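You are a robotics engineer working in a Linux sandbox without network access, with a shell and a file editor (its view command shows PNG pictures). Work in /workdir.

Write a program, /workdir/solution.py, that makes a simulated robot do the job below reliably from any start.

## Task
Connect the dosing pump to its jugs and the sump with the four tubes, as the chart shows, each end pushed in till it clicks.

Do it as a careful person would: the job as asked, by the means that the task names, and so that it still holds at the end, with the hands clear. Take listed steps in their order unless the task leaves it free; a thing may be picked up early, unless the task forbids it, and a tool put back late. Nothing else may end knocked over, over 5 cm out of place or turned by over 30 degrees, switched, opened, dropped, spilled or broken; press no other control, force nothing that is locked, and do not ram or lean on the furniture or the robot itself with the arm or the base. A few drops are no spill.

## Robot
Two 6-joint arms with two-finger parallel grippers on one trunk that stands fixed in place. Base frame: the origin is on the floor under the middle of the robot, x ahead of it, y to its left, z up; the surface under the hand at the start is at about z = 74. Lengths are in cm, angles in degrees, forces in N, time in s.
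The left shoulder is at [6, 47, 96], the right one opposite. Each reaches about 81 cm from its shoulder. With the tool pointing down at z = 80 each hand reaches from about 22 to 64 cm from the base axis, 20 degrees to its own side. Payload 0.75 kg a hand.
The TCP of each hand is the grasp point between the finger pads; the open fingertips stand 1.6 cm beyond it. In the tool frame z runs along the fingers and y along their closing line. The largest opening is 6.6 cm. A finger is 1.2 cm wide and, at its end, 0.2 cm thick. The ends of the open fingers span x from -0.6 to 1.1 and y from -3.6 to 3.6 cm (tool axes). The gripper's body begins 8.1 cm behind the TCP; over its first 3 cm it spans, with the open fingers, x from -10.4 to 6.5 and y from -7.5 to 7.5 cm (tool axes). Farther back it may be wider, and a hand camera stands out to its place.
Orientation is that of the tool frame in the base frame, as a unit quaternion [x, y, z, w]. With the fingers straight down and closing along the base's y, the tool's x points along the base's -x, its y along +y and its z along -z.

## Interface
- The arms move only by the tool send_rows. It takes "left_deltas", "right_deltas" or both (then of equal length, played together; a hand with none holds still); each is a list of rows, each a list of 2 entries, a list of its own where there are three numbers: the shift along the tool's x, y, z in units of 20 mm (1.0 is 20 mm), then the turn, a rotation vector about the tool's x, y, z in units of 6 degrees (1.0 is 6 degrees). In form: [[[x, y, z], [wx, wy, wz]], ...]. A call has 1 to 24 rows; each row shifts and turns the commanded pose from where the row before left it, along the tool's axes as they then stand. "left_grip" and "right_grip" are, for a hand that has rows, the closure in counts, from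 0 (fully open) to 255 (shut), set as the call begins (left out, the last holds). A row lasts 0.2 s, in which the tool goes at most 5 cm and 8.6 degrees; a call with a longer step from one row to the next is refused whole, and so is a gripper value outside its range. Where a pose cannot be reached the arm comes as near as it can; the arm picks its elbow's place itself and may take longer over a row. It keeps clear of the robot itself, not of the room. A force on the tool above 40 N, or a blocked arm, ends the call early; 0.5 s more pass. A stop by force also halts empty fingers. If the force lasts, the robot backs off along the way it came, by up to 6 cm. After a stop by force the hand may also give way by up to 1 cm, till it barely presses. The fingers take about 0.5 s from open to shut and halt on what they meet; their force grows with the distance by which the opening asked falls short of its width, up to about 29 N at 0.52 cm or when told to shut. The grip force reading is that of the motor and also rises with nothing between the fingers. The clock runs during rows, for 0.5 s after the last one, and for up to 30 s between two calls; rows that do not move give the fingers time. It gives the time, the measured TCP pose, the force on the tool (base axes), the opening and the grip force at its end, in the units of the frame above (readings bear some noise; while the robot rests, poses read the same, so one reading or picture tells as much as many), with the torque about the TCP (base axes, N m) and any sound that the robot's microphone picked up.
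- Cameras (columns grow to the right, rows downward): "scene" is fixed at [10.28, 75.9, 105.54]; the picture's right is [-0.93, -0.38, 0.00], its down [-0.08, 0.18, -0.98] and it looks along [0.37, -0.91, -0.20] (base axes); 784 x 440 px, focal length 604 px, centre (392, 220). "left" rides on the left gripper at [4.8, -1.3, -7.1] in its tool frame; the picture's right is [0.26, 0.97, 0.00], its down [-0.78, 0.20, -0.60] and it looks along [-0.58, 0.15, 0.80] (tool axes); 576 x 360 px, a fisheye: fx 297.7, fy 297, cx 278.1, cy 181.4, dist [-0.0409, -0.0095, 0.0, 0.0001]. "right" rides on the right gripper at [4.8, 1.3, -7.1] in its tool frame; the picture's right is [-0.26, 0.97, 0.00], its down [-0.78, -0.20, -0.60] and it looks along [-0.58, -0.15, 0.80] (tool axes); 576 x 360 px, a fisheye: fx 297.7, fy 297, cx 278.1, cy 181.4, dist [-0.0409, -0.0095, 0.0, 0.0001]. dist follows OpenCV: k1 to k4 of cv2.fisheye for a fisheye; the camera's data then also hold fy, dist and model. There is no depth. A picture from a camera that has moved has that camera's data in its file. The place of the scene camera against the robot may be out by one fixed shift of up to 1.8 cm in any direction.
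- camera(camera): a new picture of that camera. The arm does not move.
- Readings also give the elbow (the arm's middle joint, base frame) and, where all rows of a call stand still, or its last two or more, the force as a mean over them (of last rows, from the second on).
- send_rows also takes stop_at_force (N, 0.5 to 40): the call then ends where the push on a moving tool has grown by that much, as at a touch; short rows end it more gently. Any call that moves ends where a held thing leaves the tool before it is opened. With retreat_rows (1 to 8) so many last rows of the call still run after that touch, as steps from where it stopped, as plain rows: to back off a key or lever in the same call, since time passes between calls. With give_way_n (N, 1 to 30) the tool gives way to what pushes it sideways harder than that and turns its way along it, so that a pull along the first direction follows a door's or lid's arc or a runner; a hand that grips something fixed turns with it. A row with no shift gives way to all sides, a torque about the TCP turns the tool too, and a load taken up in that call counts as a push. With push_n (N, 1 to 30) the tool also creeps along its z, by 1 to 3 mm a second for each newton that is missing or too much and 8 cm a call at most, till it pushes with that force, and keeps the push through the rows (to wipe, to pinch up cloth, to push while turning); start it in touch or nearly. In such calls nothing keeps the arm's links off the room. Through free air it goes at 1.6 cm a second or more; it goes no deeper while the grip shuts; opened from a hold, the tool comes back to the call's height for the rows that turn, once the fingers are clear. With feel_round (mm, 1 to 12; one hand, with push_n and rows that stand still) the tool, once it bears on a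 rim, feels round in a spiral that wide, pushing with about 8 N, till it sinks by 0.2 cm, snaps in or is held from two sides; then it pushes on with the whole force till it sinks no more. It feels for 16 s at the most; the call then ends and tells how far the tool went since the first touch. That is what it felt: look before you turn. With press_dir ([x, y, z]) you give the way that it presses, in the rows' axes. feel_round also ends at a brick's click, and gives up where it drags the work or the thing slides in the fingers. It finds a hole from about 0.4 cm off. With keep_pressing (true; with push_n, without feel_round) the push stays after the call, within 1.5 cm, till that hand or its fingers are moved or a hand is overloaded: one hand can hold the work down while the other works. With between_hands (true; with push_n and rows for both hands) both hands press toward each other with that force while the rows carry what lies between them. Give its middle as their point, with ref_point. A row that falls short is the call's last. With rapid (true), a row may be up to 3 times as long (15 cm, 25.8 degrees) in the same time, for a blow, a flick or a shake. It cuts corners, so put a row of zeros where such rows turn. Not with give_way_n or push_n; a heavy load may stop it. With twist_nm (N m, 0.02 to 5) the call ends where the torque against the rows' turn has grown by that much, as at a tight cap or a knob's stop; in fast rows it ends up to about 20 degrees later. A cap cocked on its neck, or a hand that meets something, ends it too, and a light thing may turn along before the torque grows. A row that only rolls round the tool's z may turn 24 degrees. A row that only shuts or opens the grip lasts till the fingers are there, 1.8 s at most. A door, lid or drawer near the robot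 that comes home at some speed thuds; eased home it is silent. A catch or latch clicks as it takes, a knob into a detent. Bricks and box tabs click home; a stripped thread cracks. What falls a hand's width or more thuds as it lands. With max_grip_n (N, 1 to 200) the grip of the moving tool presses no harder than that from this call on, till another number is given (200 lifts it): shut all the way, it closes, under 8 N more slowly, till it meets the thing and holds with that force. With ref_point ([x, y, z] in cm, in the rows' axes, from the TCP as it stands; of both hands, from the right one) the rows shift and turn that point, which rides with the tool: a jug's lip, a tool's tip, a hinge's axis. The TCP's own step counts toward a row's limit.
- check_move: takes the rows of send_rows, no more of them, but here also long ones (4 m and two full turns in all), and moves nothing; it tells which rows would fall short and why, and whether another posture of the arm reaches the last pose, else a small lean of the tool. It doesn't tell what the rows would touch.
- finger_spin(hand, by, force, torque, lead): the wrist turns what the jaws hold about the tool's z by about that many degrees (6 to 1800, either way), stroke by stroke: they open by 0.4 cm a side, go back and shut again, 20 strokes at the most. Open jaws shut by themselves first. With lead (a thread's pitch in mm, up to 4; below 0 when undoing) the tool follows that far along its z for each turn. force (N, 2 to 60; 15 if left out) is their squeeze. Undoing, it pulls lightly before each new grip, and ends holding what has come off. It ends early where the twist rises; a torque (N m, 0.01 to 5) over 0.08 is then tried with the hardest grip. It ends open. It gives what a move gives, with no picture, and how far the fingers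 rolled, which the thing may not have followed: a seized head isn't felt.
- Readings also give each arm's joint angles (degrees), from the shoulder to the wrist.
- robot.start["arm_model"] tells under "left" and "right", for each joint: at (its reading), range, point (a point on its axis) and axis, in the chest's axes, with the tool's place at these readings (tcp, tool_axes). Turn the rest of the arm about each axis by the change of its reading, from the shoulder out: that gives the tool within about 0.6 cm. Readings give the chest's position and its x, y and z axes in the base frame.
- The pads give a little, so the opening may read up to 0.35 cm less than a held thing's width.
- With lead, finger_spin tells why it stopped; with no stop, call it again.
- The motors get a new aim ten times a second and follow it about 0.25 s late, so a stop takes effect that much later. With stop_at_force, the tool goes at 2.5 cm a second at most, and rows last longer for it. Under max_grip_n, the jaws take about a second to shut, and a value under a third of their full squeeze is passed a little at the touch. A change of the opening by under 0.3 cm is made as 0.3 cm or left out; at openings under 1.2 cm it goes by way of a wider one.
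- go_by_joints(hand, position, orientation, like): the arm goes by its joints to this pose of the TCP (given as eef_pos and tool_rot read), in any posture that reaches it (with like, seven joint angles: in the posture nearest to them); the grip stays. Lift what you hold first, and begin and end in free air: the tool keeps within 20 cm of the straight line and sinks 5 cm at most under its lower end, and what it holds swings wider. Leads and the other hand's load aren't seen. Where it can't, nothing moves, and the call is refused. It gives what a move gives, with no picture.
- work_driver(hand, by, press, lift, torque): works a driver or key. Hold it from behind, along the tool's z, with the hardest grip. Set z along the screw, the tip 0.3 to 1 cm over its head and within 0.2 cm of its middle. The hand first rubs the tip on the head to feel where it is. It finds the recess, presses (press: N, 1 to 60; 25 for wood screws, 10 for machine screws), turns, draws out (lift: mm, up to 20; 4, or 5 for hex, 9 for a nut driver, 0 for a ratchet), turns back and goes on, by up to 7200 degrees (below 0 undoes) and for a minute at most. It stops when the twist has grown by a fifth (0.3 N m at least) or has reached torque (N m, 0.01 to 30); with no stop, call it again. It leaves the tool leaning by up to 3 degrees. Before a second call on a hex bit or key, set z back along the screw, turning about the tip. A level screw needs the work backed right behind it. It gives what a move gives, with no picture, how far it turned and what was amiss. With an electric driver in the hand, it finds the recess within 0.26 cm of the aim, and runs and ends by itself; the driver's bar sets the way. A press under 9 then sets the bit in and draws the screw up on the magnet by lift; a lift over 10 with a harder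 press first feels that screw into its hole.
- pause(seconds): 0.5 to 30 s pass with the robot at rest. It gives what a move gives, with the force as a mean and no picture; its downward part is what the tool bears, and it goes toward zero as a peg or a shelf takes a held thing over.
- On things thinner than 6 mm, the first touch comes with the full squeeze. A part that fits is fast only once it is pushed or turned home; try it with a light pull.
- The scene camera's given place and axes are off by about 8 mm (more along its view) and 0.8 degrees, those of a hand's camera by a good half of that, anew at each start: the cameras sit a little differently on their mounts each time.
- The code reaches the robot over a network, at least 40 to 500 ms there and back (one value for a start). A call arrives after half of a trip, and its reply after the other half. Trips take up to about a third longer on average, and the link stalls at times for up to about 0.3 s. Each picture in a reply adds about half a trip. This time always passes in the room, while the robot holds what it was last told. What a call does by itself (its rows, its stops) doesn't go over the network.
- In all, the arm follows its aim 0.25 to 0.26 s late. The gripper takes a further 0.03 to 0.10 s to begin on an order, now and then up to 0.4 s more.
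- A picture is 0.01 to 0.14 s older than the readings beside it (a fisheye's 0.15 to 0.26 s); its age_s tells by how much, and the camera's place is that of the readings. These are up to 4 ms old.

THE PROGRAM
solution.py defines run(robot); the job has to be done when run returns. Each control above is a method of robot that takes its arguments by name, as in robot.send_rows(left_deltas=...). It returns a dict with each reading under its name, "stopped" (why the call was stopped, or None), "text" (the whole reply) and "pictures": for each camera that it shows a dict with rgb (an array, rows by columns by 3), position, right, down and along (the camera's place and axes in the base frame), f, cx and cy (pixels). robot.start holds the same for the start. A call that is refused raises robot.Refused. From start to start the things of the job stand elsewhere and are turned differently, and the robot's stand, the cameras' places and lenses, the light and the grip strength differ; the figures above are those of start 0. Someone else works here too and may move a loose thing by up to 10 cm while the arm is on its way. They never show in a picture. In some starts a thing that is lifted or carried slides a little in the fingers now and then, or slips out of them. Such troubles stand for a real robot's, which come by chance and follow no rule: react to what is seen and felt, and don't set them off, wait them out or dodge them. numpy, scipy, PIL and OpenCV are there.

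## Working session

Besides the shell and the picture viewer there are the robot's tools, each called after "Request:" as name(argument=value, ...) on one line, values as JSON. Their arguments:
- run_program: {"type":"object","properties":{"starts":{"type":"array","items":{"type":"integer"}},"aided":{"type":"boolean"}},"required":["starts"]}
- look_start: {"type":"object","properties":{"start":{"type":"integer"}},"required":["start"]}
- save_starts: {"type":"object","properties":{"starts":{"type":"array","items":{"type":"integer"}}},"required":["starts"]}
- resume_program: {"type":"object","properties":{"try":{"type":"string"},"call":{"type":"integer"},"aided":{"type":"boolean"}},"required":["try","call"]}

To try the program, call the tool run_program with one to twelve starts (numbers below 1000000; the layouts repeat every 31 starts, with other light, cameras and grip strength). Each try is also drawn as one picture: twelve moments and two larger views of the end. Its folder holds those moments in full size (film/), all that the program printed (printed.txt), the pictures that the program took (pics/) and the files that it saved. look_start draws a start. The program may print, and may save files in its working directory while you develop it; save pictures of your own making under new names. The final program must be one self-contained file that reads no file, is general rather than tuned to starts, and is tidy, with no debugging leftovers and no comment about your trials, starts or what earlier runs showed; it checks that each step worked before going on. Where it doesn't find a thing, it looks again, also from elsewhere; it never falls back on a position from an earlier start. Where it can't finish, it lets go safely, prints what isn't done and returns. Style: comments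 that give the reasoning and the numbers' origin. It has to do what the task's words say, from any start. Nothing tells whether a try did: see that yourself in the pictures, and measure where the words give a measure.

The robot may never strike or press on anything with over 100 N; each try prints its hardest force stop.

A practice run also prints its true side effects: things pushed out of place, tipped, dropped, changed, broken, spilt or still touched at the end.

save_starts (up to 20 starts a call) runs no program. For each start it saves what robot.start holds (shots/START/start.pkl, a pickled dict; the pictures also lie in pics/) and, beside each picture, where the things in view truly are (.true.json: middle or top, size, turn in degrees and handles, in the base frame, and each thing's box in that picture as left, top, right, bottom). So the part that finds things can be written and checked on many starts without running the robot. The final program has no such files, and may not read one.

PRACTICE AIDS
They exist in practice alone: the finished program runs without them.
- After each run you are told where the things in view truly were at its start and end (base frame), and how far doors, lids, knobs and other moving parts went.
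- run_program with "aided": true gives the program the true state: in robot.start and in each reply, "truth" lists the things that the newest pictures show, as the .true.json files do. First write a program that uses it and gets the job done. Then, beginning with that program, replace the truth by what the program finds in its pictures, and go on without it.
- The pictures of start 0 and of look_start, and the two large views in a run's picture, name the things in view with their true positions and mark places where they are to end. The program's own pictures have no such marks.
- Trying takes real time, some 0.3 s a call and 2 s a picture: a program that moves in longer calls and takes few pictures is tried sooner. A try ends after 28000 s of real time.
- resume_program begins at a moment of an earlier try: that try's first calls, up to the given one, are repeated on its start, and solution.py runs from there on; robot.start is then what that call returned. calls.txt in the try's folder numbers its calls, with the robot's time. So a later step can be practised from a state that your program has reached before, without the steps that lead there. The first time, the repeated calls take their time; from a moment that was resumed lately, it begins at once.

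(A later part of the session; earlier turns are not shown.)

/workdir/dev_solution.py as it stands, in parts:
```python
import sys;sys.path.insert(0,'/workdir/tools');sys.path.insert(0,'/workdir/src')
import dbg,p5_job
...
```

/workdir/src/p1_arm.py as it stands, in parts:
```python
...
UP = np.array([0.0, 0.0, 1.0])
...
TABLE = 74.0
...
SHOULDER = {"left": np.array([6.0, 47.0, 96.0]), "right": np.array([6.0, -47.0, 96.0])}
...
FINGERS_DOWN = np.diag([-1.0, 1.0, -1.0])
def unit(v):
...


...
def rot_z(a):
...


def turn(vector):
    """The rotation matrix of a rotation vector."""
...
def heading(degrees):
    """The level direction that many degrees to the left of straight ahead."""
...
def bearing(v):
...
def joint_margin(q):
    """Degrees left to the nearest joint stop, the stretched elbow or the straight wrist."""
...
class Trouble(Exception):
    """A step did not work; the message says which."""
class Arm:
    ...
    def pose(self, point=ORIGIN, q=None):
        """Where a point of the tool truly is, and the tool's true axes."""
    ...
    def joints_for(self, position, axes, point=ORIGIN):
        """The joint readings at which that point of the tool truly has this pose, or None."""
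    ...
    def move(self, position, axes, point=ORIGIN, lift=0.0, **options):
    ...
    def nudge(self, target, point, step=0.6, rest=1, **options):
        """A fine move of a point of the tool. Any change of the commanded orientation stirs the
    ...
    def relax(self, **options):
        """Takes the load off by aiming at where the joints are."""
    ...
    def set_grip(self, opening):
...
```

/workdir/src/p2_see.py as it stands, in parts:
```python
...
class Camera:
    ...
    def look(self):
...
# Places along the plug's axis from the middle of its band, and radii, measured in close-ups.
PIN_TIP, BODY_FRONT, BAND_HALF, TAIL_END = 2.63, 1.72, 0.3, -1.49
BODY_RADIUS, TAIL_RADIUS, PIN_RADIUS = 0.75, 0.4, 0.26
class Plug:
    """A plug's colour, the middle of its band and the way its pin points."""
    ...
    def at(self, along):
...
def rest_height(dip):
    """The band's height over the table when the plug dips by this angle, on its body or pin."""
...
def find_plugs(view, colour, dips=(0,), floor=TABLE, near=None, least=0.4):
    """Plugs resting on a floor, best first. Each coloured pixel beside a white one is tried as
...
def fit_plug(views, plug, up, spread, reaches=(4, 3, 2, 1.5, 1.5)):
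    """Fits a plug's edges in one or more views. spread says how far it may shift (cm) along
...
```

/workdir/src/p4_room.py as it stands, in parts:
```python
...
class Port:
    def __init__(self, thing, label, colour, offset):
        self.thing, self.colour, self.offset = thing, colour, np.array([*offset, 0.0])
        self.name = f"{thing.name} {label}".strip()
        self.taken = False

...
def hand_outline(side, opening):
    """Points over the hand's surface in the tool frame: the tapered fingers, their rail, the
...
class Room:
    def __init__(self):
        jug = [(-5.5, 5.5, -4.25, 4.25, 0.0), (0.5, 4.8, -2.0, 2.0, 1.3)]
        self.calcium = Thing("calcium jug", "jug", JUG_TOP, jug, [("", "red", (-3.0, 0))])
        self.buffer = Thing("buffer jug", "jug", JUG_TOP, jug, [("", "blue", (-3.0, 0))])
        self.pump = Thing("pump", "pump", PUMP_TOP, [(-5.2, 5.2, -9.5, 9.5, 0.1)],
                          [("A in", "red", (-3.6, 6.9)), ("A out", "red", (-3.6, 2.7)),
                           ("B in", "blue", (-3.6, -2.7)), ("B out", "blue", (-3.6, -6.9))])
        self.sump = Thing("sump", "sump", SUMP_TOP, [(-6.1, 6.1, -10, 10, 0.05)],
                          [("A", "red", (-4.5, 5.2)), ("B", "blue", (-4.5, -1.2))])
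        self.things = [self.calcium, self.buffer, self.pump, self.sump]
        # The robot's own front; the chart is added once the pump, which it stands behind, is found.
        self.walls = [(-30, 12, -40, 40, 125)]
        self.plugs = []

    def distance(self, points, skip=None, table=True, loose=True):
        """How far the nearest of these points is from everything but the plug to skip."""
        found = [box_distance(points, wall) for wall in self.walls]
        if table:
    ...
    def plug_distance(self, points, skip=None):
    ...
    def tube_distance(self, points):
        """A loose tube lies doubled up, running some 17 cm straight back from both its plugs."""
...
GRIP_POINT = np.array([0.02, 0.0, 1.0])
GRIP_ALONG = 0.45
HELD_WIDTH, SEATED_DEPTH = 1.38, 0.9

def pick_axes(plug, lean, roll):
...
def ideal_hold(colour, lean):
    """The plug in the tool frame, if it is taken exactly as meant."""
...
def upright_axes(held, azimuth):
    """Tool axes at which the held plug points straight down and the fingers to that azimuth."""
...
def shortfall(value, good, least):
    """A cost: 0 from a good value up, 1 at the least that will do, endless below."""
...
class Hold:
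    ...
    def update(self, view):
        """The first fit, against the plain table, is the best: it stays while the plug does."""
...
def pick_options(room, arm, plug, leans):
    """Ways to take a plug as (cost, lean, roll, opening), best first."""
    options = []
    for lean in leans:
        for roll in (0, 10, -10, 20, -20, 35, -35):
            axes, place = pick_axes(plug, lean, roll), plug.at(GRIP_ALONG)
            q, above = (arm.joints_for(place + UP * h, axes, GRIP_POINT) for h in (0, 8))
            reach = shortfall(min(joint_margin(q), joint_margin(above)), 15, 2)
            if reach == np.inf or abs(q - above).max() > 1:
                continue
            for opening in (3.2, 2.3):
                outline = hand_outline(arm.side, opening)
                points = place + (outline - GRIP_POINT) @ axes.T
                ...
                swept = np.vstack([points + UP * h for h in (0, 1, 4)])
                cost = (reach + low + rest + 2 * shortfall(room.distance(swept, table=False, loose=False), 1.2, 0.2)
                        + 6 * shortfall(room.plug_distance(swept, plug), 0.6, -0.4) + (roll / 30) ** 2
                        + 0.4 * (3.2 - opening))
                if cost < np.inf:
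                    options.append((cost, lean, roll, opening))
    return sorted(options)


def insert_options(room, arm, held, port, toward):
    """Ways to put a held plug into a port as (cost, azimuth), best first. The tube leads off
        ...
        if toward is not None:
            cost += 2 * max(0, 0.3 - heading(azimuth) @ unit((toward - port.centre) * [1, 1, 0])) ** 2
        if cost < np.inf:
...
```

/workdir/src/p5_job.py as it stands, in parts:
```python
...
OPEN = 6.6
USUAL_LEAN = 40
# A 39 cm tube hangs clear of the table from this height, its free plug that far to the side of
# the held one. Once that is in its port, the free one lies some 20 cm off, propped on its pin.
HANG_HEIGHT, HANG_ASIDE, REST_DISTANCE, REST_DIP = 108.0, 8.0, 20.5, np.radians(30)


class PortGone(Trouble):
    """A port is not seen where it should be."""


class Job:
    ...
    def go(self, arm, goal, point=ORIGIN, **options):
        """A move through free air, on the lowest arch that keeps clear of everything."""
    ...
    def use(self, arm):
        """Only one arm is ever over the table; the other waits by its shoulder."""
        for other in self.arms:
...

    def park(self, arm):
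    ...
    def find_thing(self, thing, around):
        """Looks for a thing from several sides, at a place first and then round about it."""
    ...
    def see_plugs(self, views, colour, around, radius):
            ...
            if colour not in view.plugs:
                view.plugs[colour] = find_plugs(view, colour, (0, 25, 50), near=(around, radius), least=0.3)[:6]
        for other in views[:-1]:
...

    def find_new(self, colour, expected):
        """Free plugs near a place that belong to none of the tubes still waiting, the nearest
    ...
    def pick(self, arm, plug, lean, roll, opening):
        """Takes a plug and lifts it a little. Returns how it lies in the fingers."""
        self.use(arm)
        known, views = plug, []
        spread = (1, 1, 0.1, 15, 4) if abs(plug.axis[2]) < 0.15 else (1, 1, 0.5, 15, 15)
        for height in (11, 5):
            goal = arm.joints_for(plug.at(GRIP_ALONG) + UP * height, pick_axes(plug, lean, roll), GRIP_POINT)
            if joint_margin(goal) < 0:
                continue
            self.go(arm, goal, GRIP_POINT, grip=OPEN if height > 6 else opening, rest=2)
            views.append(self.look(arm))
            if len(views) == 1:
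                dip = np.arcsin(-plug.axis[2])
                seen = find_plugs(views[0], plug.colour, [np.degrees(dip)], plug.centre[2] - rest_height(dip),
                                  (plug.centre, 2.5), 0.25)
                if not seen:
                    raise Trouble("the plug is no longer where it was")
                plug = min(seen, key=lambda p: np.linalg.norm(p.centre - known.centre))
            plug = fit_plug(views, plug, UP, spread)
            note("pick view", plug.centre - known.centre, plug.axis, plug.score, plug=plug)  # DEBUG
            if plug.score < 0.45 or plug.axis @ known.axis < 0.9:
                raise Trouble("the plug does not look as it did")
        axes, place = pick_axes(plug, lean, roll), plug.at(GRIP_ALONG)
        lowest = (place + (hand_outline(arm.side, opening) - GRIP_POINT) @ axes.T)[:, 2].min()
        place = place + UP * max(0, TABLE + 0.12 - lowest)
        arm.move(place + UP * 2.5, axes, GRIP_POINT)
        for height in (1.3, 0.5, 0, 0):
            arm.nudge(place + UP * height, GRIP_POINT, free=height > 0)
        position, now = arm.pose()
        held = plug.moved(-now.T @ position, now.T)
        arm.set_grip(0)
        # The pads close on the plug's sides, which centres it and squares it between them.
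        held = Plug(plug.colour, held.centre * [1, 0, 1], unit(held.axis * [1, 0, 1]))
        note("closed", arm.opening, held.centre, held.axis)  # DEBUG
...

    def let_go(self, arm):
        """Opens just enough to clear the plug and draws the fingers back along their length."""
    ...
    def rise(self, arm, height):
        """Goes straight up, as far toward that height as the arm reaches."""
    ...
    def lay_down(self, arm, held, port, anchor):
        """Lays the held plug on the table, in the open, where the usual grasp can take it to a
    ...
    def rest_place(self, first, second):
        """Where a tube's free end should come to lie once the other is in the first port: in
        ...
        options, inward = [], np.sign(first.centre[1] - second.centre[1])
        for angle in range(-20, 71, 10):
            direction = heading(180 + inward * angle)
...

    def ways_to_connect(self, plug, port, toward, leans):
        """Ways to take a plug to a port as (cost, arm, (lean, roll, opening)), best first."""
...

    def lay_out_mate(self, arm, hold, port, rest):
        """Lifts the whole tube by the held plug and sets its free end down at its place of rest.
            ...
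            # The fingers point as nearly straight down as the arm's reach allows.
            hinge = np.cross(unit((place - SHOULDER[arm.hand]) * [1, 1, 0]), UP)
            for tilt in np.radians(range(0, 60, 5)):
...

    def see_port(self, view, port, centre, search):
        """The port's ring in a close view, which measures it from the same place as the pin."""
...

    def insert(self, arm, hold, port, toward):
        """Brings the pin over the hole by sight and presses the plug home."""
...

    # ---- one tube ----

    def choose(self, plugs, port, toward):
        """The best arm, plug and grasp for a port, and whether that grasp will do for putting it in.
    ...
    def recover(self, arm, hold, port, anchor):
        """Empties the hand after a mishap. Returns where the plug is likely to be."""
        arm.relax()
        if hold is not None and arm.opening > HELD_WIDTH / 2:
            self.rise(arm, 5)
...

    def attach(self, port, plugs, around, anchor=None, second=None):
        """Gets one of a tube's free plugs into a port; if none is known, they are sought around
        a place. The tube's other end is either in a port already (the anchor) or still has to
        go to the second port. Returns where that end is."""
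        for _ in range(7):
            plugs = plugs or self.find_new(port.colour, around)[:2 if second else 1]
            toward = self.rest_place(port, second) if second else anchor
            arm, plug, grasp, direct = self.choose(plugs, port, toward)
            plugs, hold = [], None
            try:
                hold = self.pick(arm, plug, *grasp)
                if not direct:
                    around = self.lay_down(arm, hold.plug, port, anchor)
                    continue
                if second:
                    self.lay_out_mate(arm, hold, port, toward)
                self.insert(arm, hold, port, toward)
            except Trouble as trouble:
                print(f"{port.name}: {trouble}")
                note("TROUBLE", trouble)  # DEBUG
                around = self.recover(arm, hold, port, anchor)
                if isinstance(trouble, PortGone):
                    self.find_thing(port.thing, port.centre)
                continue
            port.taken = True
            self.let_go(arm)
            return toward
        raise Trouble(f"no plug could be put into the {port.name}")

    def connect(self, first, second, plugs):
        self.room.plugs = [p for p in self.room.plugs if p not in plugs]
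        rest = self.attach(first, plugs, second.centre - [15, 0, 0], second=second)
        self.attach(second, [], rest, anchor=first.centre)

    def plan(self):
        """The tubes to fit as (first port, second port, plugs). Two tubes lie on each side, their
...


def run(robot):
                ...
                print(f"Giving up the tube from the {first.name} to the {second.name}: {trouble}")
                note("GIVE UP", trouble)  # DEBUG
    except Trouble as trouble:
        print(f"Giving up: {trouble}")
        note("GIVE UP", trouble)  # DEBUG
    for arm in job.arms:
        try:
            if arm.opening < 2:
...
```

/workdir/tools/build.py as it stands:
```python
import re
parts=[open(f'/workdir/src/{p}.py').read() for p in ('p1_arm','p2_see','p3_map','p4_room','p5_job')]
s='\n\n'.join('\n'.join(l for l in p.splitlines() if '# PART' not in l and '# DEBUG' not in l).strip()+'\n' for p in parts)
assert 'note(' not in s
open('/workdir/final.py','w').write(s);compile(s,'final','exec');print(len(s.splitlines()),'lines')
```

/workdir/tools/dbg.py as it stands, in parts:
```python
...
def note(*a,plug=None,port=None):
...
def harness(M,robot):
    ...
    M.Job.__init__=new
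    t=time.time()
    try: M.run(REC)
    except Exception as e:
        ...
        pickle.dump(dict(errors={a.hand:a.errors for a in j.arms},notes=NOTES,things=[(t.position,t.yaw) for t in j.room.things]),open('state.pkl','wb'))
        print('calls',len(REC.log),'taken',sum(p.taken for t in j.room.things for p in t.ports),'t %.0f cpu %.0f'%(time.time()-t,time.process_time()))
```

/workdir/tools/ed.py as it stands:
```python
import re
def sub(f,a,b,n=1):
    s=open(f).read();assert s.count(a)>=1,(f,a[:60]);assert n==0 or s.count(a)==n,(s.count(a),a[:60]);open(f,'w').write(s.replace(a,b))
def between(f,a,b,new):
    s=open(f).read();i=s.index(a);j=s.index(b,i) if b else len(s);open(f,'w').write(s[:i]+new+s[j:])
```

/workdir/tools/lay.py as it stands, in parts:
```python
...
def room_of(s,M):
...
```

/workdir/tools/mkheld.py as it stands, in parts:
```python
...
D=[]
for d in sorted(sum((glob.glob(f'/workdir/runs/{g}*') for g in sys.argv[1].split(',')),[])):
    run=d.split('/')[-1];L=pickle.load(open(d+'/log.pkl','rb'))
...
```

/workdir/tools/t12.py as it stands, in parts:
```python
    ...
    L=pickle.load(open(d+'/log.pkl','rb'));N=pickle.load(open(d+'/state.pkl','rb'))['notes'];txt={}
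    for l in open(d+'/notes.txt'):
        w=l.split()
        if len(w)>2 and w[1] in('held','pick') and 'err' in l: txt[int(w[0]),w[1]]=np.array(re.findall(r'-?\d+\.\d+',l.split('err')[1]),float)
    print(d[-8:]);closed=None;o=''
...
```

View /workdir/v/a.png

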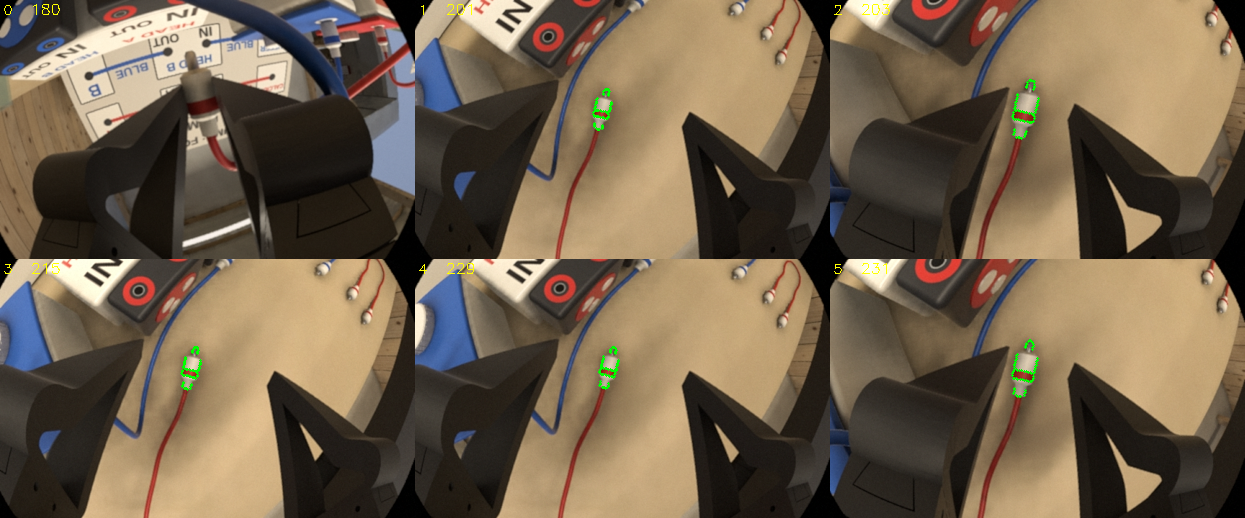

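```bash
cd /workdir; cat > /tmp/a.py <<'E'
import sys;sys.path.insert(0,'/workdir/tools')
from ed import *
f='src/p4_room.py'
sub(f,'''                cost = (reach + low + rest + 2 * shortfall(room.distance(swept, table=False, loose=False), 1.2, 0.2)
                        + 6 * shortfall(room.plug_distance(swept, plug), 0.6, -0.4) + (roll / 30) ** 2
                        + 0.4 * (3.2 - opening))
''','''                fingers = np.tile(outline[:, 2] > -4, 3)
                near = (shortfall(room.distance(swept[fingers], table=False, loose=False), 1.0, 0.15)
                        + shortfall(room.distance(swept[~fingers], table=False, loose=False) - room.caution, 1.8, 0.7))
                cost = (reach + low + rest + 2 * near + 6 * shortfall(room.plug_distance(swept, plug), 0.6, -0.4)
                        + (roll / 30) ** 2 + 0.4 * (3.2 - opening))
''')
sub(f,'''        self.plugs = []

    def distance''','''        self.plugs = []
        # Extra distance to keep, after the hand has met something where there seemed to be room.
        self.caution = 0.0

    def distance''')
sub(f,'max(0, 0.3 - heading','max(0, 0.5 - heading')
sub(f,'HELD_WIDTH, SEATED_DEPTH = 1.38, 0.9','HELD_WIDTH, SEATED_DEPTH = 1.38, 0.9')
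f='src/p5_job.py'
between(f,'# A 39 cm tube hangs clear','class PortGone','''# A 39 cm tube hangs clear of the table from this height, its free plug that far to the side of
# the held one. Once that is in its port, the free one stands some 19 cm off, propped on its pin.
HANG_HEIGHT, HANG_ASIDE, REST_DISTANCE, REST_DIP = 111.0, 8.0, 19.0, np.radians(38)


''')
sub(f,'(0, 25, 50), near','(0, 25, 45, 65), near')
between(f,'        known, views = plug, []','        position, now = arm.pose()','''        known, views = plug, []
        spread = (1, 1, 0.1, 15, 2) if abs(plug.axis[2]) < 0.1 else (1, 1, 0.5, 15, 15)
        for height in (11, 5):
            goal = arm.joints_for(plug.at(GRIP_ALONG) + UP * height, pick_axes(plug, lean, roll), GRIP_POINT)
            if joint_margin(goal) < 0:
                continue
            self.go(arm, goal, GRIP_POINT, grip=OPEN if height > 6 else opening, rest=2)
            views.append(self.look(arm))
            guesses = [plug]
            if len(views) == 1:
                dip = np.arcsin(-plug.axis[2])
                guesses += find_plugs(views[0], plug.colour, [np.degrees(dip)], plug.centre[2] - rest_height(dip),
                                      (plug.centre, 2.5), 0.25)[:2]
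            plug = max((fit_plug(views, guess, UP, spread, (6, 4, 3, 2, 1.5, 1.5)) for guess in guesses),
                       key=lambda fit: fit.score)
            note("pick view", plug.centre - known.centre, plug.axis, plug.score, plug=plug)  # DEBUG
            if plug.score < 0.45 or plug.axis @ known.axis < 0.9:
                raise Trouble("the plug does not lie as it did")
        axes, place = pick_axes(plug, lean, roll), plug.at(GRIP_ALONG)
        points = place + (hand_outline(arm.side, opening) - GRIP_POINT) @ axes.T
        if self.room.distance(points, table=False, loose=False) < 0.1:
            raise Trouble("the plug lies nearer to something than it seemed")
        place = place + UP * max(0, TABLE + 0.12 - points[:, 2].min())
        arm.move(place + UP * 2.5, axes, GRIP_POINT)
        for height in (1.3, 0.5, 0, 0):
            arm.nudge(place + UP * height, GRIP_POINT, free=height > 0)
            if np.linalg.norm(arm.pose(GRIP_POINT)[0] - place - UP * height) > 0.55:
                self.room.caution += 0.7
                raise Trouble("the hand met something on its way down")
''')
between(f,'        for angle in range(-20, 71, 10):','    def ways_to_connect','''        for angle in range(-20, 61, 10):
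            direction = heading(180 + inward * angle)
            centre = first.centre + direction * REST_DISTANCE
            centre[2] = TABLE + rest_height(REST_DIP)
            mate = Plug(first.colour, centre, direction * np.cos(REST_DIP) - UP * np.sin(REST_DIP))
            ways = self.ways_to_connect(mate, second, first.centre, [USUAL_LEAN])
            # The table ends at about x = 21, and the plug may be pushed 6 cm farther out at first.
            crowding = ((max(0, 13 - self.room.distance(centre[None] + UP, table=False, loose=False)) / 3) ** 2
                        + (max(0, 5 - self.room.tube_distance(centre[None])) / 5) ** 2
                        + (max(0, 29 - centre[0]) / 2) ** 2)
            options.append((min(ways[0][0] if ways else 3, 3) + crowding + ((angle - 10) / 40) ** 2, tuple(centre)))
        return np.array(min(options)[1])

''')
between(f,'    def lay_out_mate(','    def see_port','''    def lay_out_mate(self, arm, hold, port, azimuth, rest):
        """Lifts the whole tube by the held plug and sets its free end down at its place of rest.
        A tube arches to the side that its plug's tail last leaned to, and the arch then follows
        any turn of the upright plug. So the hand does all its turning first, high up in the
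        open, and comes down with the tail leaning toward that place."""
        away = unit((rest - port.centre) * [1, 1, 0])
        over = np.r_[(rest - away * HANG_ASIDE)[:2], HANG_HEIGHT]
        clear = np.array([31.0, arm.side * max(arm.side * over[1], 10), HANG_HEIGHT])
        hinge = np.cross(unit((clear - SHOULDER[arm.hand]) * [1, 1, 0]), UP)
        # Each stage lists its orientations by preference; the first within reach is taken.
        stages = [(clear, [turn(hinge * tilt) @ rot_z(np.radians(tail)) @ FINGERS_DOWN for tilt in (0, 0.2, 0.4, 0.6)], 1)
                  for tail in (bearing(-arm.pose()[1] @ hold.plug.axis), azimuth)]
        leaning = [turn(np.cross(UP, away) * lean) @ upright_axes(hold.plug, azimuth) for lean in (0.9, 0.7, 0.5, 0.3)]
        stages += [(clear, leaning, 3), (over, leaning, 6), (port.centre + away * 5 + UP * 8, leaning, 1)]
        self.rise(arm, 12)
        for place, orientations, pause in stages:
            for axes in orientations:
                goal = arm.joints_for(place, axes, GRIP_POINT)
                if joint_margin(goal) > 3:
                    self.go(arm, goal, GRIP_POINT, step=2, rest=pause)
                    note("hang", place, bearing(away), [a is axes for a in orientations].index(True), np.degrees(arm.q))  # DEBUG
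                    break

''')
between(f,'    def insert(self','    # ---- one tube','''    def approach(self, arm, hold, port, azimuths):
        """Brings the pin close over the ring, from another side if a tube hides it. The camera
        sees the ring only from behind or from very near, just beyond the pin."""
        for azimuth in azimuths:
            ahead, centre = heading(azimuth), port.centre
            note("insert", port.name, arm.hand, azimuth)  # DEBUG
            try:
                self.go(arm, arm.joints_for(centre + UP * 5.5 - ahead * 3, upright_axes(hold.plug, azimuth), hold.tip),
                        hold.tip, step=2.5)
                for back, height in ((3, 3.5), (0, 1.8)):
                    arm.move(centre + UP * height - ahead * back, upright_axes(hold.plug, azimuth), hold.tip,
                             step=1.5, rest=2)
                    view = self.look(arm)
                    hold.update(view)
                    centre = self.see_port(view, port, centre, back > 0)
                return azimuth, centre
            except PortGone:
                if azimuth == azimuths[-1]:
                    raise
                self.rise(arm, 3)

    def insert(self, arm, hold, port, azimuths):
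        """Sets the pin into the hole by sight and presses the plug home."""
        azimuth, centre = self.approach(arm, hold, port, azimuths)
        ahead, arm.heard = heading(azimuth), ""
        # The pictures tell least along the line of sight, so further attempts vary that first.
        for forth, aside in ((0.03, 0), (0.2, 0), (-0.15, 0), (0.03, 0.17), (0.03, -0.17), (0.35, 0), (-0.3, 0)):
            if (arm.pose()[1] @ hold.plug.axis)[2] > -np.cos(np.radians(2)):
                arm.move(centre + UP * 1.8, upright_axes(hold.plug, azimuth), hold.tip, step=1)
            for height in (1.2, 0.8):
                arm.nudge(centre + UP * height, hold.tip, rest=2)
            view = self.look(arm)
            hold.update(view)
            centre = self.see_port(view, port, centre, False)
            target = centre + ahead * forth + np.cross(UP, ahead) * aside
            for height in (0.5, 0.25, 0.1, -0.05):
                arm.nudge(target + UP * height, hold.tip, free=height > 0.2)
            note("at", forth, aside, arm.pose(hold.tip)[0] - centre, arm.pose()[1] @ hold.plug.axis)  # DEBUG
            # Under 7 N a pin sinks 0.3 to 0.5 cm into its hole; on the rim it stays where it is.
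            axes = arm.pose()[1]
            if self.press(arm, axes, hold.tip, port, target, (3, 5, 7)) > 0.22:
                # From here on the pin grips hard enough to lift a jug, so it is never drawn out.
                port.taken = True
                self.press(arm, axes, hold.tip, port, target, (10, 13, 16, 19, 22, 25))
                if "snap" not in arm.heard:
                    self.push_on_shoulder(arm, hold.plug, port, centre, azimuth)
                port.clicked = "snap" in arm.heard
                return
            arm.relax()
            arm.nudge(centre + UP * 0.6, hold.tip, free=False)
        raise Trouble(f"the plug does not go into the {port.name}")

    def press(self, arm, axes, tip, port, centre, forces):
        """Presses with each force in turn, till the click or till the pin seems to be deeper
        than it can go. Returns how deep it is."""
        push = -UP
        if port.thing.kind == "pump":
            # The pump's ports stand 1.5 cm out over its foot and 10 cm above it: a push that
            # leans backward by about that ratio does not tip it.
            push = push + 0.15 * rot_z(port.thing.yaw)[:, 0]
        for force in forces:
            arm.press(np.r_[centre[:2], arm.pose(tip)[0][2] - 0.15], axes, tip, push * force)
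            depth = centre[2] - arm.pose(tip)[0][2]
            note("press", force, arm.pose(tip)[0] - centre, arm.force, arm.heard)  # DEBUG
            if "snap" in arm.heard or depth > SEATED_DEPTH + 0.25:
                break
        return depth

    def push_on_shoulder(self, arm, held, port, centre, azimuth):
        """For a plug that slides in the fingers before it clicks. They take it anew by its thin
        tail, which also sets it straight, and bear on the body's shoulder below."""
        axes = upright_axes(held, azimuth)
        # The fingers' lowest corner lies 0.85 cm below the grip point.
        tip = GRIP_POINT + held.axis * (0.85 - SHOULDER_AT + PIN_TIP)
        for ease in (0, 0.15, -0.15):
            note("shoulder", ease)  # DEBUG
            arm.relax()
            arm.set_grip(2.4)
            target = centre + heading(azimuth) * ease
            arm.move(target + UP * 0.6, axes, tip, step=0.8)
            for _ in range(2):
                arm.nudge(target - UP * 0.1, tip, free=False)
            arm.set_grip(0)
            if abs(arm.opening - 2 * TAIL_RADIUS) > 0.3:
                port.taken = arm.opening > 2 * TAIL_RADIUS
                raise Trouble(f"the plug does not stand in the {port.name}")
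            self.press(arm, arm.pose()[1], tip, port, target, (6, 12, 17, 22, 26, 30))
            if "snap" in arm.heard:
                return

''')
between(f,'    def attach(self','    def connect(','''    def attach(self, port, plugs, around, anchor=None, second=None):
        """Gets one of a tube's free plugs into a port; if none is known, they are sought around
        a place. The tube's other end is either in a port already (the anchor) or still has to
        go to the second port. Returns where that end is."""
        self.room.caution = 0.0
        for _ in range(7):
            plugs = plugs or self.find_new(port.colour, around)[:2 if second else 1]
            toward = self.rest_place(port, second) if second else anchor
            arm, plug, grasp, direct = self.choose(plugs, port, toward)
            plugs, hold = [], None
            try:
                hold = self.pick(arm, plug, *grasp)
                options = insert_options(self.room, arm, hold.plug, port, toward) if direct else []
                if not options:
                    around = self.lay_down(arm, hold.plug, port, anchor)
                    continue
                azimuths = [options[0][1]] + [a for _, a in options if abs(a - options[0][1]) >= 30][:1]
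                if second:
                    self.lay_out_mate(arm, hold, port, azimuths[0], toward)
                self.insert(arm, hold, port, azimuths)
            except Trouble as trouble:
                print(f"{port.name}: {trouble}")
                if not port.taken:
                    around = self.recover(arm, hold, port, anchor)
                    if isinstance(trouble, PortGone):
                        self.find_thing(port.thing, port.centre)
                    continue
            self.let_go(arm)
            return toward
        raise Trouble(f"no plug could be put into the {port.name}")

''')
sub(f,'''                note("GIVE UP", trouble)  # DEBUG
''','''                job.free_hands()
''')
sub(f,'''        note("GIVE UP", trouble)  # DEBUG
''','')
between(f,'''    for arm in job.arms:
        try:''',None,'''    job.free_hands()
    missing = [port.name for thing in job.room.things for port in thing.ports if not port.clicked]
    print("No plug has clicked into: " + ", ".join(missing) if missing else "All eight plugs clicked home.")
''')
sub(f,'''    def plan(self)''','''    def free_hands(self):
        for arm in self.arms:
            try:
                if arm.opening < 2:
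                    self.let_go(arm)
                self.park(arm)
            except Trouble as trouble:
                print(f"The {arm.hand} hand stays where it is: {trouble}")

    def plan(self)''')
sub(f,'arm.opening > HELD_WIDTH / 2','arm.opening > HELD_WIDTH / 2 and arm.opening < 2')
sub('src/p4_room.py','        self.taken = False','        self.taken = self.clicked = False')
sub('src/p2_see.py','PIN_TIP, BODY_FRONT, BAND_HALF, TAIL_END = 2.63, 1.72, 0.3, -1.49','PIN_TIP, BODY_FRONT, BAND_HALF, SHOULDER_AT, TAIL_END = 2.63, 1.72, 0.3, -0.65, -1.49')
sub('tools/dbg.py','''    t=time.time()
''','''    t=time.time();M.print=lambda s:note('P:',s.replace('(the readings are from after the stop); the commanded pose is now the measured one','').replace('the force on the tool passed its limit','F'))
''')
sub('tools/dbg.py',"sum(p.taken for t in j.room.things for p in t.ports)","sum(p.clicked for t in j.room.things for p in t.ports)")
E
python /tmp/a.py && python tools/build.py; cat > tools/notes.py <<'E'
"""notes.py RUNGLOB [from to]: compact notes; with a range, everything"""
import sys,glob,re
full=len(sys.argv)>2
for d in sorted(sum((glob.glob(f'/workdir/runs/{g}*') for g in sys.argv[1].split(',')),[])):
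  lo=int(sys.argv[2]) if full else 0;hi=int(sys.argv[3]) if full else 9999
  print('\n##',d.split('/')[-1],end='');pr=[]
  for l in open(d+'/notes.txt'):
    w=l.split()
    if not w or not w[0].isdigit():
        if l.strip(): print('\n   ',l.rstrip()[:150],end='')
        continue
    if not lo<=int(w[0])<=hi: continue
    m=re.findall(r'-?\d+\.\d+',l)
    if w[1]=='press': pr.append('%s:%s%s'%(w[2],m[2].replace('-0',''),'!' if 'snap' in l else ''));continue
    if pr: print(' <'+(' '.join(pr) if full else ' '.join(pr[-2:] if '!' in pr[-1] else pr[-3:]))+'>',end='');pr=[]
    if full: print('\n'+re.sub(r'(?<![0-9])0\.','.',l.strip()[:190]),end='');continue
    if w[1]=='way':
        f=list(map(float,m));import math
        print('\n%s %s %s c%.1f (%.0f,%.0f) h%.0f dip%.0f %s%s'%(w[0],' '.join(w[2:w.index(next(x for x in w if x[0]=='('))]),'L' if 'left' in l else 'R',f[0],f[1],f[2],math.degrees(math.atan2(f[5],f[4])),-math.degrees(math.asin(f[6])),re.search(r'\((-?\d+ -?\d+) ',l).group(1),'' if 'True' in l else ' DETOUR'),end='')
    elif w[1]=='insert': print(' n'+w[-1],end='')
    elif w[1]=='at' and w[2:4]!=['0.03','0']: print(' @'+w[2],w[3],end='')
    elif w[1]=='hang': dd=m[3]
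    elif w[1]=='held': print(' held%s'%max(m[6:8])[1:],end='')
    elif w[1]=='shoulder': print(' SHOULDER',end='')
    elif w[1]=='lay': print(' lay(%s,%s)'%(m[0][:-3],m[1][:-3]),end='')
    elif w[1] in('P:','EXC'): print('\n  ',l.strip()[:150],end='')
    if w[1]=='insert' and 'dd' in dir() and dd: print(' d'+dd[:-3],end='');dd=None
print()
E
cd tools; python - <<'E'
from lay import *
import p5_job as M
# reach of the hang stages
room,A=room_of(0,M)
for hand,ports in (('left',[(46,33),(48,22),(54,16),(48,6)]),('right',[(47,-12),(52,-13),(47,-30),(50,-37)])):
    arm=A[hand];h=M.ideal_hold('red',40)
    for p in ports:
      p=np.r_[p,84.5];o=[]
      for n,dd in ((-100,180),(-120,200),(-70,220)):
        away=M.heading(dd*arm.side);az=n*arm.side;over=np.r_[(p+away*11)[:2],111];clear=np.array([31,arm.side*max(arm.side*over[1],10),111])
        lean=[M.turn(np.cross(M.UP,away)*l)@M.upright_axes(h,az) for l in (.9,.7,.5,.3)]
        r=[]
        for pl in (clear,over,p+away*5+M.UP*8):
            qs=[arm.joints_for(pl,a,M.GRIP_POINT) for a in lean];k=next((i for i,q in enumerate(qs) if M.joint_margin(q)>3),None);r.append('%s:%s'%(k,None if k is None else np.degrees(qs[k][3:]).round().astype(int)))
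        q=arm.joints_for(p,M.upright_axes(h,az),h.at(2.6));o.append(' '.join(r)+' up %s'%(None if q is None else np.degrees(q[3:]).round().astype(int)))
      print(hand,p[:2],o[0],'\n      ',o[1])
E
```

```text
1591 lines
left [46. 33.] 0:[-59  69 144] 0:[-60  66 147] 0:[ -86   52 -166] up [-51  73 128] 
       0:[-15  70 110] 0:[-17  70 115] 0:[-32  39 143] up [-42  88 133]
left [48. 22.] 0:[-46  38 119] 0:[-53  42 130] 0:[-102   37 -167] up [-56  67 118] 
       0:[-4 64 88] 0:[-9 65 97] 0:[-22  34 119] up [-47  85 122]
left [54. 16.] 0:[-34  28 103] 0:[-51  37 126] 1:[-78  36 156] up [-54  70 105] 
       0:[ 0 64 80] 0:[-8 69 95] 0:[-17  40 111] up [-48  93 106]
left [48.  6.] 0:[-19  22  85] 0:[-27  24  94] 0:[-118   19 -167] up [-58  59 101] 
       0:[ 1 64 77] 0:[ 0 71 79] 0:[-5 39 90] up [-51  81 103]
right [ 47. -12.] 0:[ 24  24 -91] 0:[  37   27 -107] 0:[117  25 164] up [  59   60 -110] 
       0:[ -1  64 -77] 0:[  2  67 -83] 0:[ 10  35 -98] up [  51   80 -113]
right [ 52. -13.] 0:[ 27  24 -94] 0:[  46   32 -118] 1:[  81   32 -156] up [  56   66 -105] 
       0:[ -1  64 -77] 0:[  5  69 -90] 0:[  13   39 -105] up [  49   89 -106]
right [ 47. -30.] 0:[  57   60 -138] 0:[  59   59 -143] 0:[ 91  47 166] up [  53   72 -125] 
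       0:[  12   68 -103] 0:[  15   68 -110] 0:[  30   37 -136] up [  43   88 -130]
right [ 50. -37.] 0:[  60   80 -152] 0:[  61   72 -153] 0:[ 80  57 168] up [  48   80 -126] 
       0:[  20   74 -120] 0:[  22   73 -126] 0:[  34   44 -151] up [  40   96 -132]
```

```bash
cd /workdir; cat > /tmp/a.py <<'E'
import sys;sys.path.insert(0,'/workdir/tools')
from ed import *
f='src/p5_job.py'
sub(f,'''                if joint_margin(goal) > 3:
                    self.go(arm, goal, GRIP_POINT, step=2, rest=pause)''','''                if joint_margin(goal) > 3 and (place is clear or abs(goal - arm.q).max() < 2):
                    self.go(arm, goal, GRIP_POINT, step=2, rest=pause)''')
E
python /tmp/a.py && python tools/build.py
```

```text
1591 lines
```

Request:
run_program(starts=[19,13,4,0,14,1], aided=true)

```text
start 19: the program ran to its end; ended at 748 s after 359 calls; force stops 0; side effects: none; picture: runs/023_start19/film.png
truly, at the start (base frame, cm): red dosing tube middle [36.5, 18.1, 74.7]; red tube plug middle [37.6, 6.7, 74.8], turned -72.0 degrees; red tube plug middle [41.8, 7.7, 74.8], turned -163.0 degrees; blue dosing tube middle [34.1, 15.0, 74.4]; blue tube plug middle [28.3, 5.2, 74.8], turned 164.0 degrees; blue tube plug middle [33.4, 2.8, 74.8], turned 7.0 degrees; red dosing tube middle [30.7, -23.4, 74.4]; red tube plug middle [31.2, -11.7, 74.8], turned -12.0 degrees; red tube plug middle [35.7, -12.8, 74.8], turned 155.0 degrees; blue dosing tube middle [39.3, -11.7, 74.3]; blue tube plug middle [39.5, 0.2, 74.8], turned 162.0 degrees; blue tube plug middle [43.9, -1.1, 74.8], turned -16.0 degrees; buffer jug middle [52.9, 22.2, 79.9], turned -88.0 degrees; calcium jug middle [50.9, 33.1, 79.9], turned -86.0 degrees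; nano sump middle [56.7, -18.5, 79.3], turned -93.0 degrees; twin dosing pump middle [53.8, 4.5, 78.0], turned -89.0 degrees
truly, at the end (base frame, cm): red dosing tube middle [50.5, 21.2, 94.0]; red tube plug middle [47.9, 32.9, 85.7], turned 71.0 degrees; red tube plug middle [50.1, 11.4, 83.2], turned -111.0 degrees; blue dosing tube middle [52.6, 11.5, 92.6]; blue tube plug middle [50.3, 1.8, 83.2], turned 167.0 degrees; blue tube plug middle [49.9, 22.0, 85.7], turned 91.0 degrees; red dosing tube middle [50.9, -1.7, 90.5]; red tube plug middle [49.1, 4.4, 76.0], turned 180.0 degrees; red tube plug middle [52.5, -13.1, 85.7], turned 89.0 degrees; blue dosing tube middle [54.1, -8.4, 92.3]; blue tube plug middle [52.1, -19.4, 85.8], turned 91.0 degrees; blue tube plug middle [50.4, -2.5, 83.2], turned -27.0 degrees; calcium jug middle [50.9, 33.1, 79.9], turned -86.0 degrees
calls 360 taken 7 t 1034 cpu 29

start 13: the program ran to its end; ended at 728 s after 416 calls; force stops 0; side effects: none; picture: runs/023_start13/film.png
truly, at the start (base frame, cm): red dosing tube middle [46.0, 13.4, 74.4]; red tube plug middle [44.6, 1.8, 74.8], turned 7.0 degrees; red tube plug middle [49.2, 2.2, 74.8], turned -178.0 degrees; blue dosing tube middle [37.4, 16.6, 74.4]; blue tube plug middle [35.0, 5.1, 74.8], turned 178.0 degrees; blue tube plug middle [39.6, 5.1, 74.8], turned 2.0 degrees; red dosing tube middle [30.7, -22.0, 74.5]; red tube plug middle [30.9, -10.2, 74.8], turned -13.0 degrees; red tube plug middle [36.7, -11.8, 74.8], turned -106.0 degrees; blue dosing tube middle [36.4, -13.5, 74.4]; blue tube plug middle [34.9, -1.9, 74.8], turned 173.0 degrees; blue tube plug middle [39.5, -2.2, 74.8], turned 3.0 degrees; buffer jug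 middle [56.7, 16.1, 79.9], turned -100.0 degrees; calcium jug middle [58.0, 28.4, 79.9], turned -87.0 degrees; twin dosing pump middle [58.8, -0.7, 78.0], turned -95.0 degrees; nano sump middle [54.6, -22.3, 79.3], turned -90.0 degrees
truly, at the end (base frame, cm): red dosing tube middle [57.0, 16.2, 94.1]; red tube plug middle [55.0, 28.2, 85.7], turned 99.0 degrees; red tube plug middle [55.9, 6.5, 83.2], turned -146.0 degrees; blue dosing tube middle [57.3, 5.7, 93.6]; blue tube plug middle [53.8, 16.6, 85.7], turned 70.0 degrees; blue tube plug middle [55.0, -3.1, 83.2], turned -168.0 degrees; red dosing tube middle [52.0, -6.2, 94.5]; red tube plug middle [55.5, 2.2, 83.2], turned 105.0 degrees; red tube plug middle [50.1, -17.1, 85.8], turned 107.0 degrees; blue dosing tube middle [51.8, -12.9, 93.2]; blue tube plug middle [50.0, -23.4, 85.8], turned 108.0 degrees; blue tube plug middle [54.7, -7.3, 83.1], turned -46.0 degrees
calls 417 taken 8 t 1076 cpu 29

start 4: the program ran to its end; ended at 645 s after 369 calls; force stops 0; side effects: none; picture: runs/023_start4/film.png
truly, at the start (base frame, cm): red dosing tube middle [35.8, 27.4, 74.4]; red tube plug middle [36.5, 15.8, 74.8], turned 17.0 degrees; red tube plug middle [41.0, 16.9, 74.8], turned -168.0 degrees; blue dosing tube middle [28.0, 33.3, 74.4]; blue tube plug middle [28.1, 21.6, 74.8], turned -170.0 degrees; blue tube plug middle [32.6, 22.5, 74.8], turned 14.0 degrees; red dosing tube middle [29.2, -3.6, 74.4]; red tube plug middle [24.0, 6.9, 74.8], turned 17.0 degrees; red tube plug middle [28.5, 8.1, 74.8], turned -167.0 degrees; blue dosing tube middle [31.5, -15.7, 74.5]; blue tube plug middle [33.6, -4.1, 74.8], turned -109.0 degrees; blue tube plug middle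 [38.1, -6.1, 74.8], turned 155.0 degrees; calcium jug middle [50.5, 34.1, 79.9], turned -93.0 degrees; buffer jug middle [51.7, 22.4, 79.9], turned -93.0 degrees; nano sump middle [51.3, -19.3, 79.3], turned -97.0 degrees; twin dosing pump middle [50.2, 6.2, 78.0], turned -93.0 degrees
truly, at the end (base frame, cm): red dosing tube middle [50.0, 22.7, 93.6]; red tube plug middle [47.5, 34.3, 85.7], turned 71.0 degrees; red tube plug middle [47.0, 13.3, 83.2], turned -125.0 degrees; blue dosing tube middle [50.8, 11.7, 93.7]; blue tube plug middle [48.7, 22.5, 85.8], turned 88.0 degrees; blue tube plug middle [46.5, 3.7, 83.2], turned -122.0 degrees; red dosing tube middle [42.2, -4.8, 80.8]; red tube plug middle [44.4, 11.3, 74.9], turned -14.0 degrees; red tube plug middle [47.4, -13.5, 85.7], turned 101.0 degrees; blue dosing tube middle [42.8, -10.2, 87.7]; blue tube plug middle [46.3, -0.5, 83.1], turned 50.0 degrees; blue tube plug middle [46.6, -19.9, 85.7], turned 99.0 degrees; calcium jug middle [50.5, 34.1, 79.9], turned -93.0 degrees
calls 370 taken 7 t 920 cpu 28

start 0: the program ran to its end; ended at 709 s after 451 calls; force stops 0; side effects: none; picture: runs/023_start0/film.png
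truly, at the start (base frame, cm): red dosing tube middle [35.8, 4.9, 74.3]; red tube plug middle [29.0, -4.7, 74.8], turned -19.0 degrees; red tube plug middle [33.3, -6.3, 74.8], turned 158.0 degrees; blue dosing tube middle [30.5, 20.3, 74.4]; blue tube plug middle [28.7, 8.7, 74.8], turned -179.0 degrees; blue tube plug middle [33.3, 8.9, 74.8], turned 6.0 degrees; red dosing tube middle [28.1, -34.3, 74.4]; red tube plug middle [26.5, -22.7, 74.8], turned -2.0 degrees; red tube plug middle [31.1, -23.0, 74.8], turned 175.0 degrees; blue dosing tube middle [38.5, -32.1, 74.4]; blue tube plug middle [37.3, -20.5, 74.8], turned 173.0 degrees; blue tube plug middle [41.9, -20.9, 74.8], turned -2.0 degrees; nano sump middle [50.9, -29.0, 79.3], turned -88.0 degrees; twin dosing pump middle [52.0, -5.0, 78.0], turned -85.0 degrees; buffer jug middle [50.6, 12.3, 79.9], turned -107.0 degrees; calcium jug middle [50.6, 24.3, 79.9], turned -91.0 degrees
truly, at the end (base frame, cm): red dosing tube middle [35.9, 5.4, 74.3]; red tube plug middle [32.6, -5.7, 74.8], turned -3.0 degrees; red tube plug middle [34.7, -5.9, 74.8], turned 165.0 degrees; blue dosing tube middle [48.5, 1.8, 93.7]; blue tube plug middle [48.7, -7.9, 83.1], turned 130.0 degrees; blue tube plug middle [47.7, 13.1, 85.7], turned 81.0 degrees; red dosing tube middle [47.6, -12.9, 93.5]; red tube plug middle [48.2, -2.7, 83.2], turned 37.0 degrees; red tube plug middle [46.1, -24.0, 85.7], turned 98.0 degrees; blue dosing tube middle [42.3, -20.7, 85.6]; blue tube plug middle [46.4, -30.3, 85.9], turned 79.0 degrees; blue tube plug middle [31.6, -25.2, 75.3], turned -22.0 degrees; nano sump middle [50.9, -29.0, 79.3], turned -88.0 degrees
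calls 452 taken 4 t 1080 cpu 36

start 14: the program ran to its end; ended at 798 s after 452 calls; force stops 0; side effects: none; picture: runs/023_start14/film.png
truly, at the start (base frame, cm): red dosing tube middle [38.6, 0.5, 74.3]; red tube plug middle [33.1, -10.0, 74.8], turned -8.0 degrees; red tube plug middle [37.7, -10.7, 74.8], turned -9.0 degrees; blue dosing tube middle [43.2, 5.9, 74.5]; blue tube plug middle [38.8, -4.5, 74.8], turned 160.0 degrees; blue tube plug middle [43.1, -6.1, 74.8], turned 156.0 degrees; red dosing tube middle [28.0, -33.9, 74.3]; red tube plug middle [29.1, -22.2, 74.8], turned -16.0 degrees; red tube plug middle [33.5, -23.5, 74.8], turned 162.0 degrees; blue dosing tube middle [35.5, -28.6, 74.4]; blue tube plug middle [36.6, -16.9, 74.8], turned 161.0 degrees; blue tube plug middle [41.0, -18.2, 74.8], turned -14.0 degrees; buffer jug middle [51.7, 6.7, 79.9], turned -96.0 degrees; nano sump middle [54.0, -35.5, 79.3], turned -94.0 degrees; calcium jug middle [54.5, 19.0, 79.9], turned -90.0 degrees; twin dosing pump middle [55.9, -10.7, 78.0], turned -85.0 degrees
truly, at the end (base frame, cm): red dosing tube middle [55.0, 6.1, 92.5]; red tube plug middle [51.5, 19.0, 85.7], turned 72.0 degrees; red tube plug middle [51.8, -4.1, 83.2], turned -164.0 degrees; blue dosing tube middle [54.2, -3.3, 93.0]; blue tube plug middle [48.8, 7.0, 85.8], turned 85.0 degrees; blue tube plug middle [52.6, -13.7, 83.2], turned -98.0 degrees; red dosing tube middle [53.1, -18.4, 87.3]; red tube plug middle [52.2, -8.4, 83.6], turned 24.0 degrees; red tube plug middle [49.9, -29.9, 85.8], turned 98.0 degrees; blue dosing tube middle [53.1, -25.9, 94.5]; blue tube plug middle [49.4, -36.3, 85.8], turned 101.0 degrees; blue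 tube plug middle [53.0, -17.9, 83.2], turned -21.0 degrees; nano sump middle [54.0, -35.5, 79.3], turned -94.0 degrees
calls 453 taken 7 t 1234 cpu 36

start 1: the program ran to its end; ended at 844 s after 464 calls; force stops 0; side effects: none; picture: runs/023_start1/film.png
truly, at the start (base frame, cm): red dosing tube middle [42.1, 14.3, 74.5]; red tube plug middle [42.3, 2.1, 74.8], turned -8.0 degrees; red tube plug middle [50.5, 5.5, 74.8], turned 28.0 degrees; blue dosing tube middle [38.5, 9.7, 74.4]; blue tube plug middle [33.5, -0.9, 74.8], turned 165.0 degrees; blue tube plug middle [38.0, -2.0, 74.8], turned 123.0 degrees; red dosing tube middle [36.7, -28.2, 74.5]; red tube plug middle [33.0, -16.5, 74.8], turned 8.0 degrees; red tube plug middle [38.2, -17.0, 74.8], turned -37.0 degrees; blue dosing tube middle [42.7, -26.4, 74.8]; blue tube plug middle [45.4, -15.5, 74.7], turned 171.0 degrees; blue tube plug middle [48.2, -16.5, 74.8], turned 161.0 degrees; buffer jug middle [58.1, 17.8, 79.9], turned -92.0 degrees; calcium jug middle [58.0, 28.2, 79.9], turned -91.0 degrees; twin dosing pump middle [57.0, -0.2, 78.0], turned -89.0 degrees; nano sump middle [57.8, -22.3, 79.3], turned -86.0 degrees
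truly, at the end (base frame, cm): red dosing tube middle [56.7, 16.3, 93.6]; red tube plug middle [55.0, 28.2, 85.7], turned 71.0 degrees; red tube plug middle [53.3, 6.7, 83.2], turned -143.0 degrees; blue dosing tube middle [56.6, 6.1, 93.9]; blue tube plug middle [55.1, 17.9, 85.7], turned 80.0 degrees; blue tube plug middle [53.4, -2.9, 83.2], turned -167.0 degrees; red dosing tube middle [48.4, -8.1, 84.8]; red tube plug middle [53.3, 2.4, 83.2], turned 19.0 degrees; red tube plug middle [52.9, -17.4, 85.8], turned 110.0 degrees; blue dosing tube middle [46.9, -17.7, 87.8]; blue tube plug middle [50.3, -14.6, 76.0], turned 74.0 degrees; blue tube plug middle [53.4, -23.8, 85.8], turned -58.0 degrees
calls 465 taken 7 t 1189 cpu 34
```

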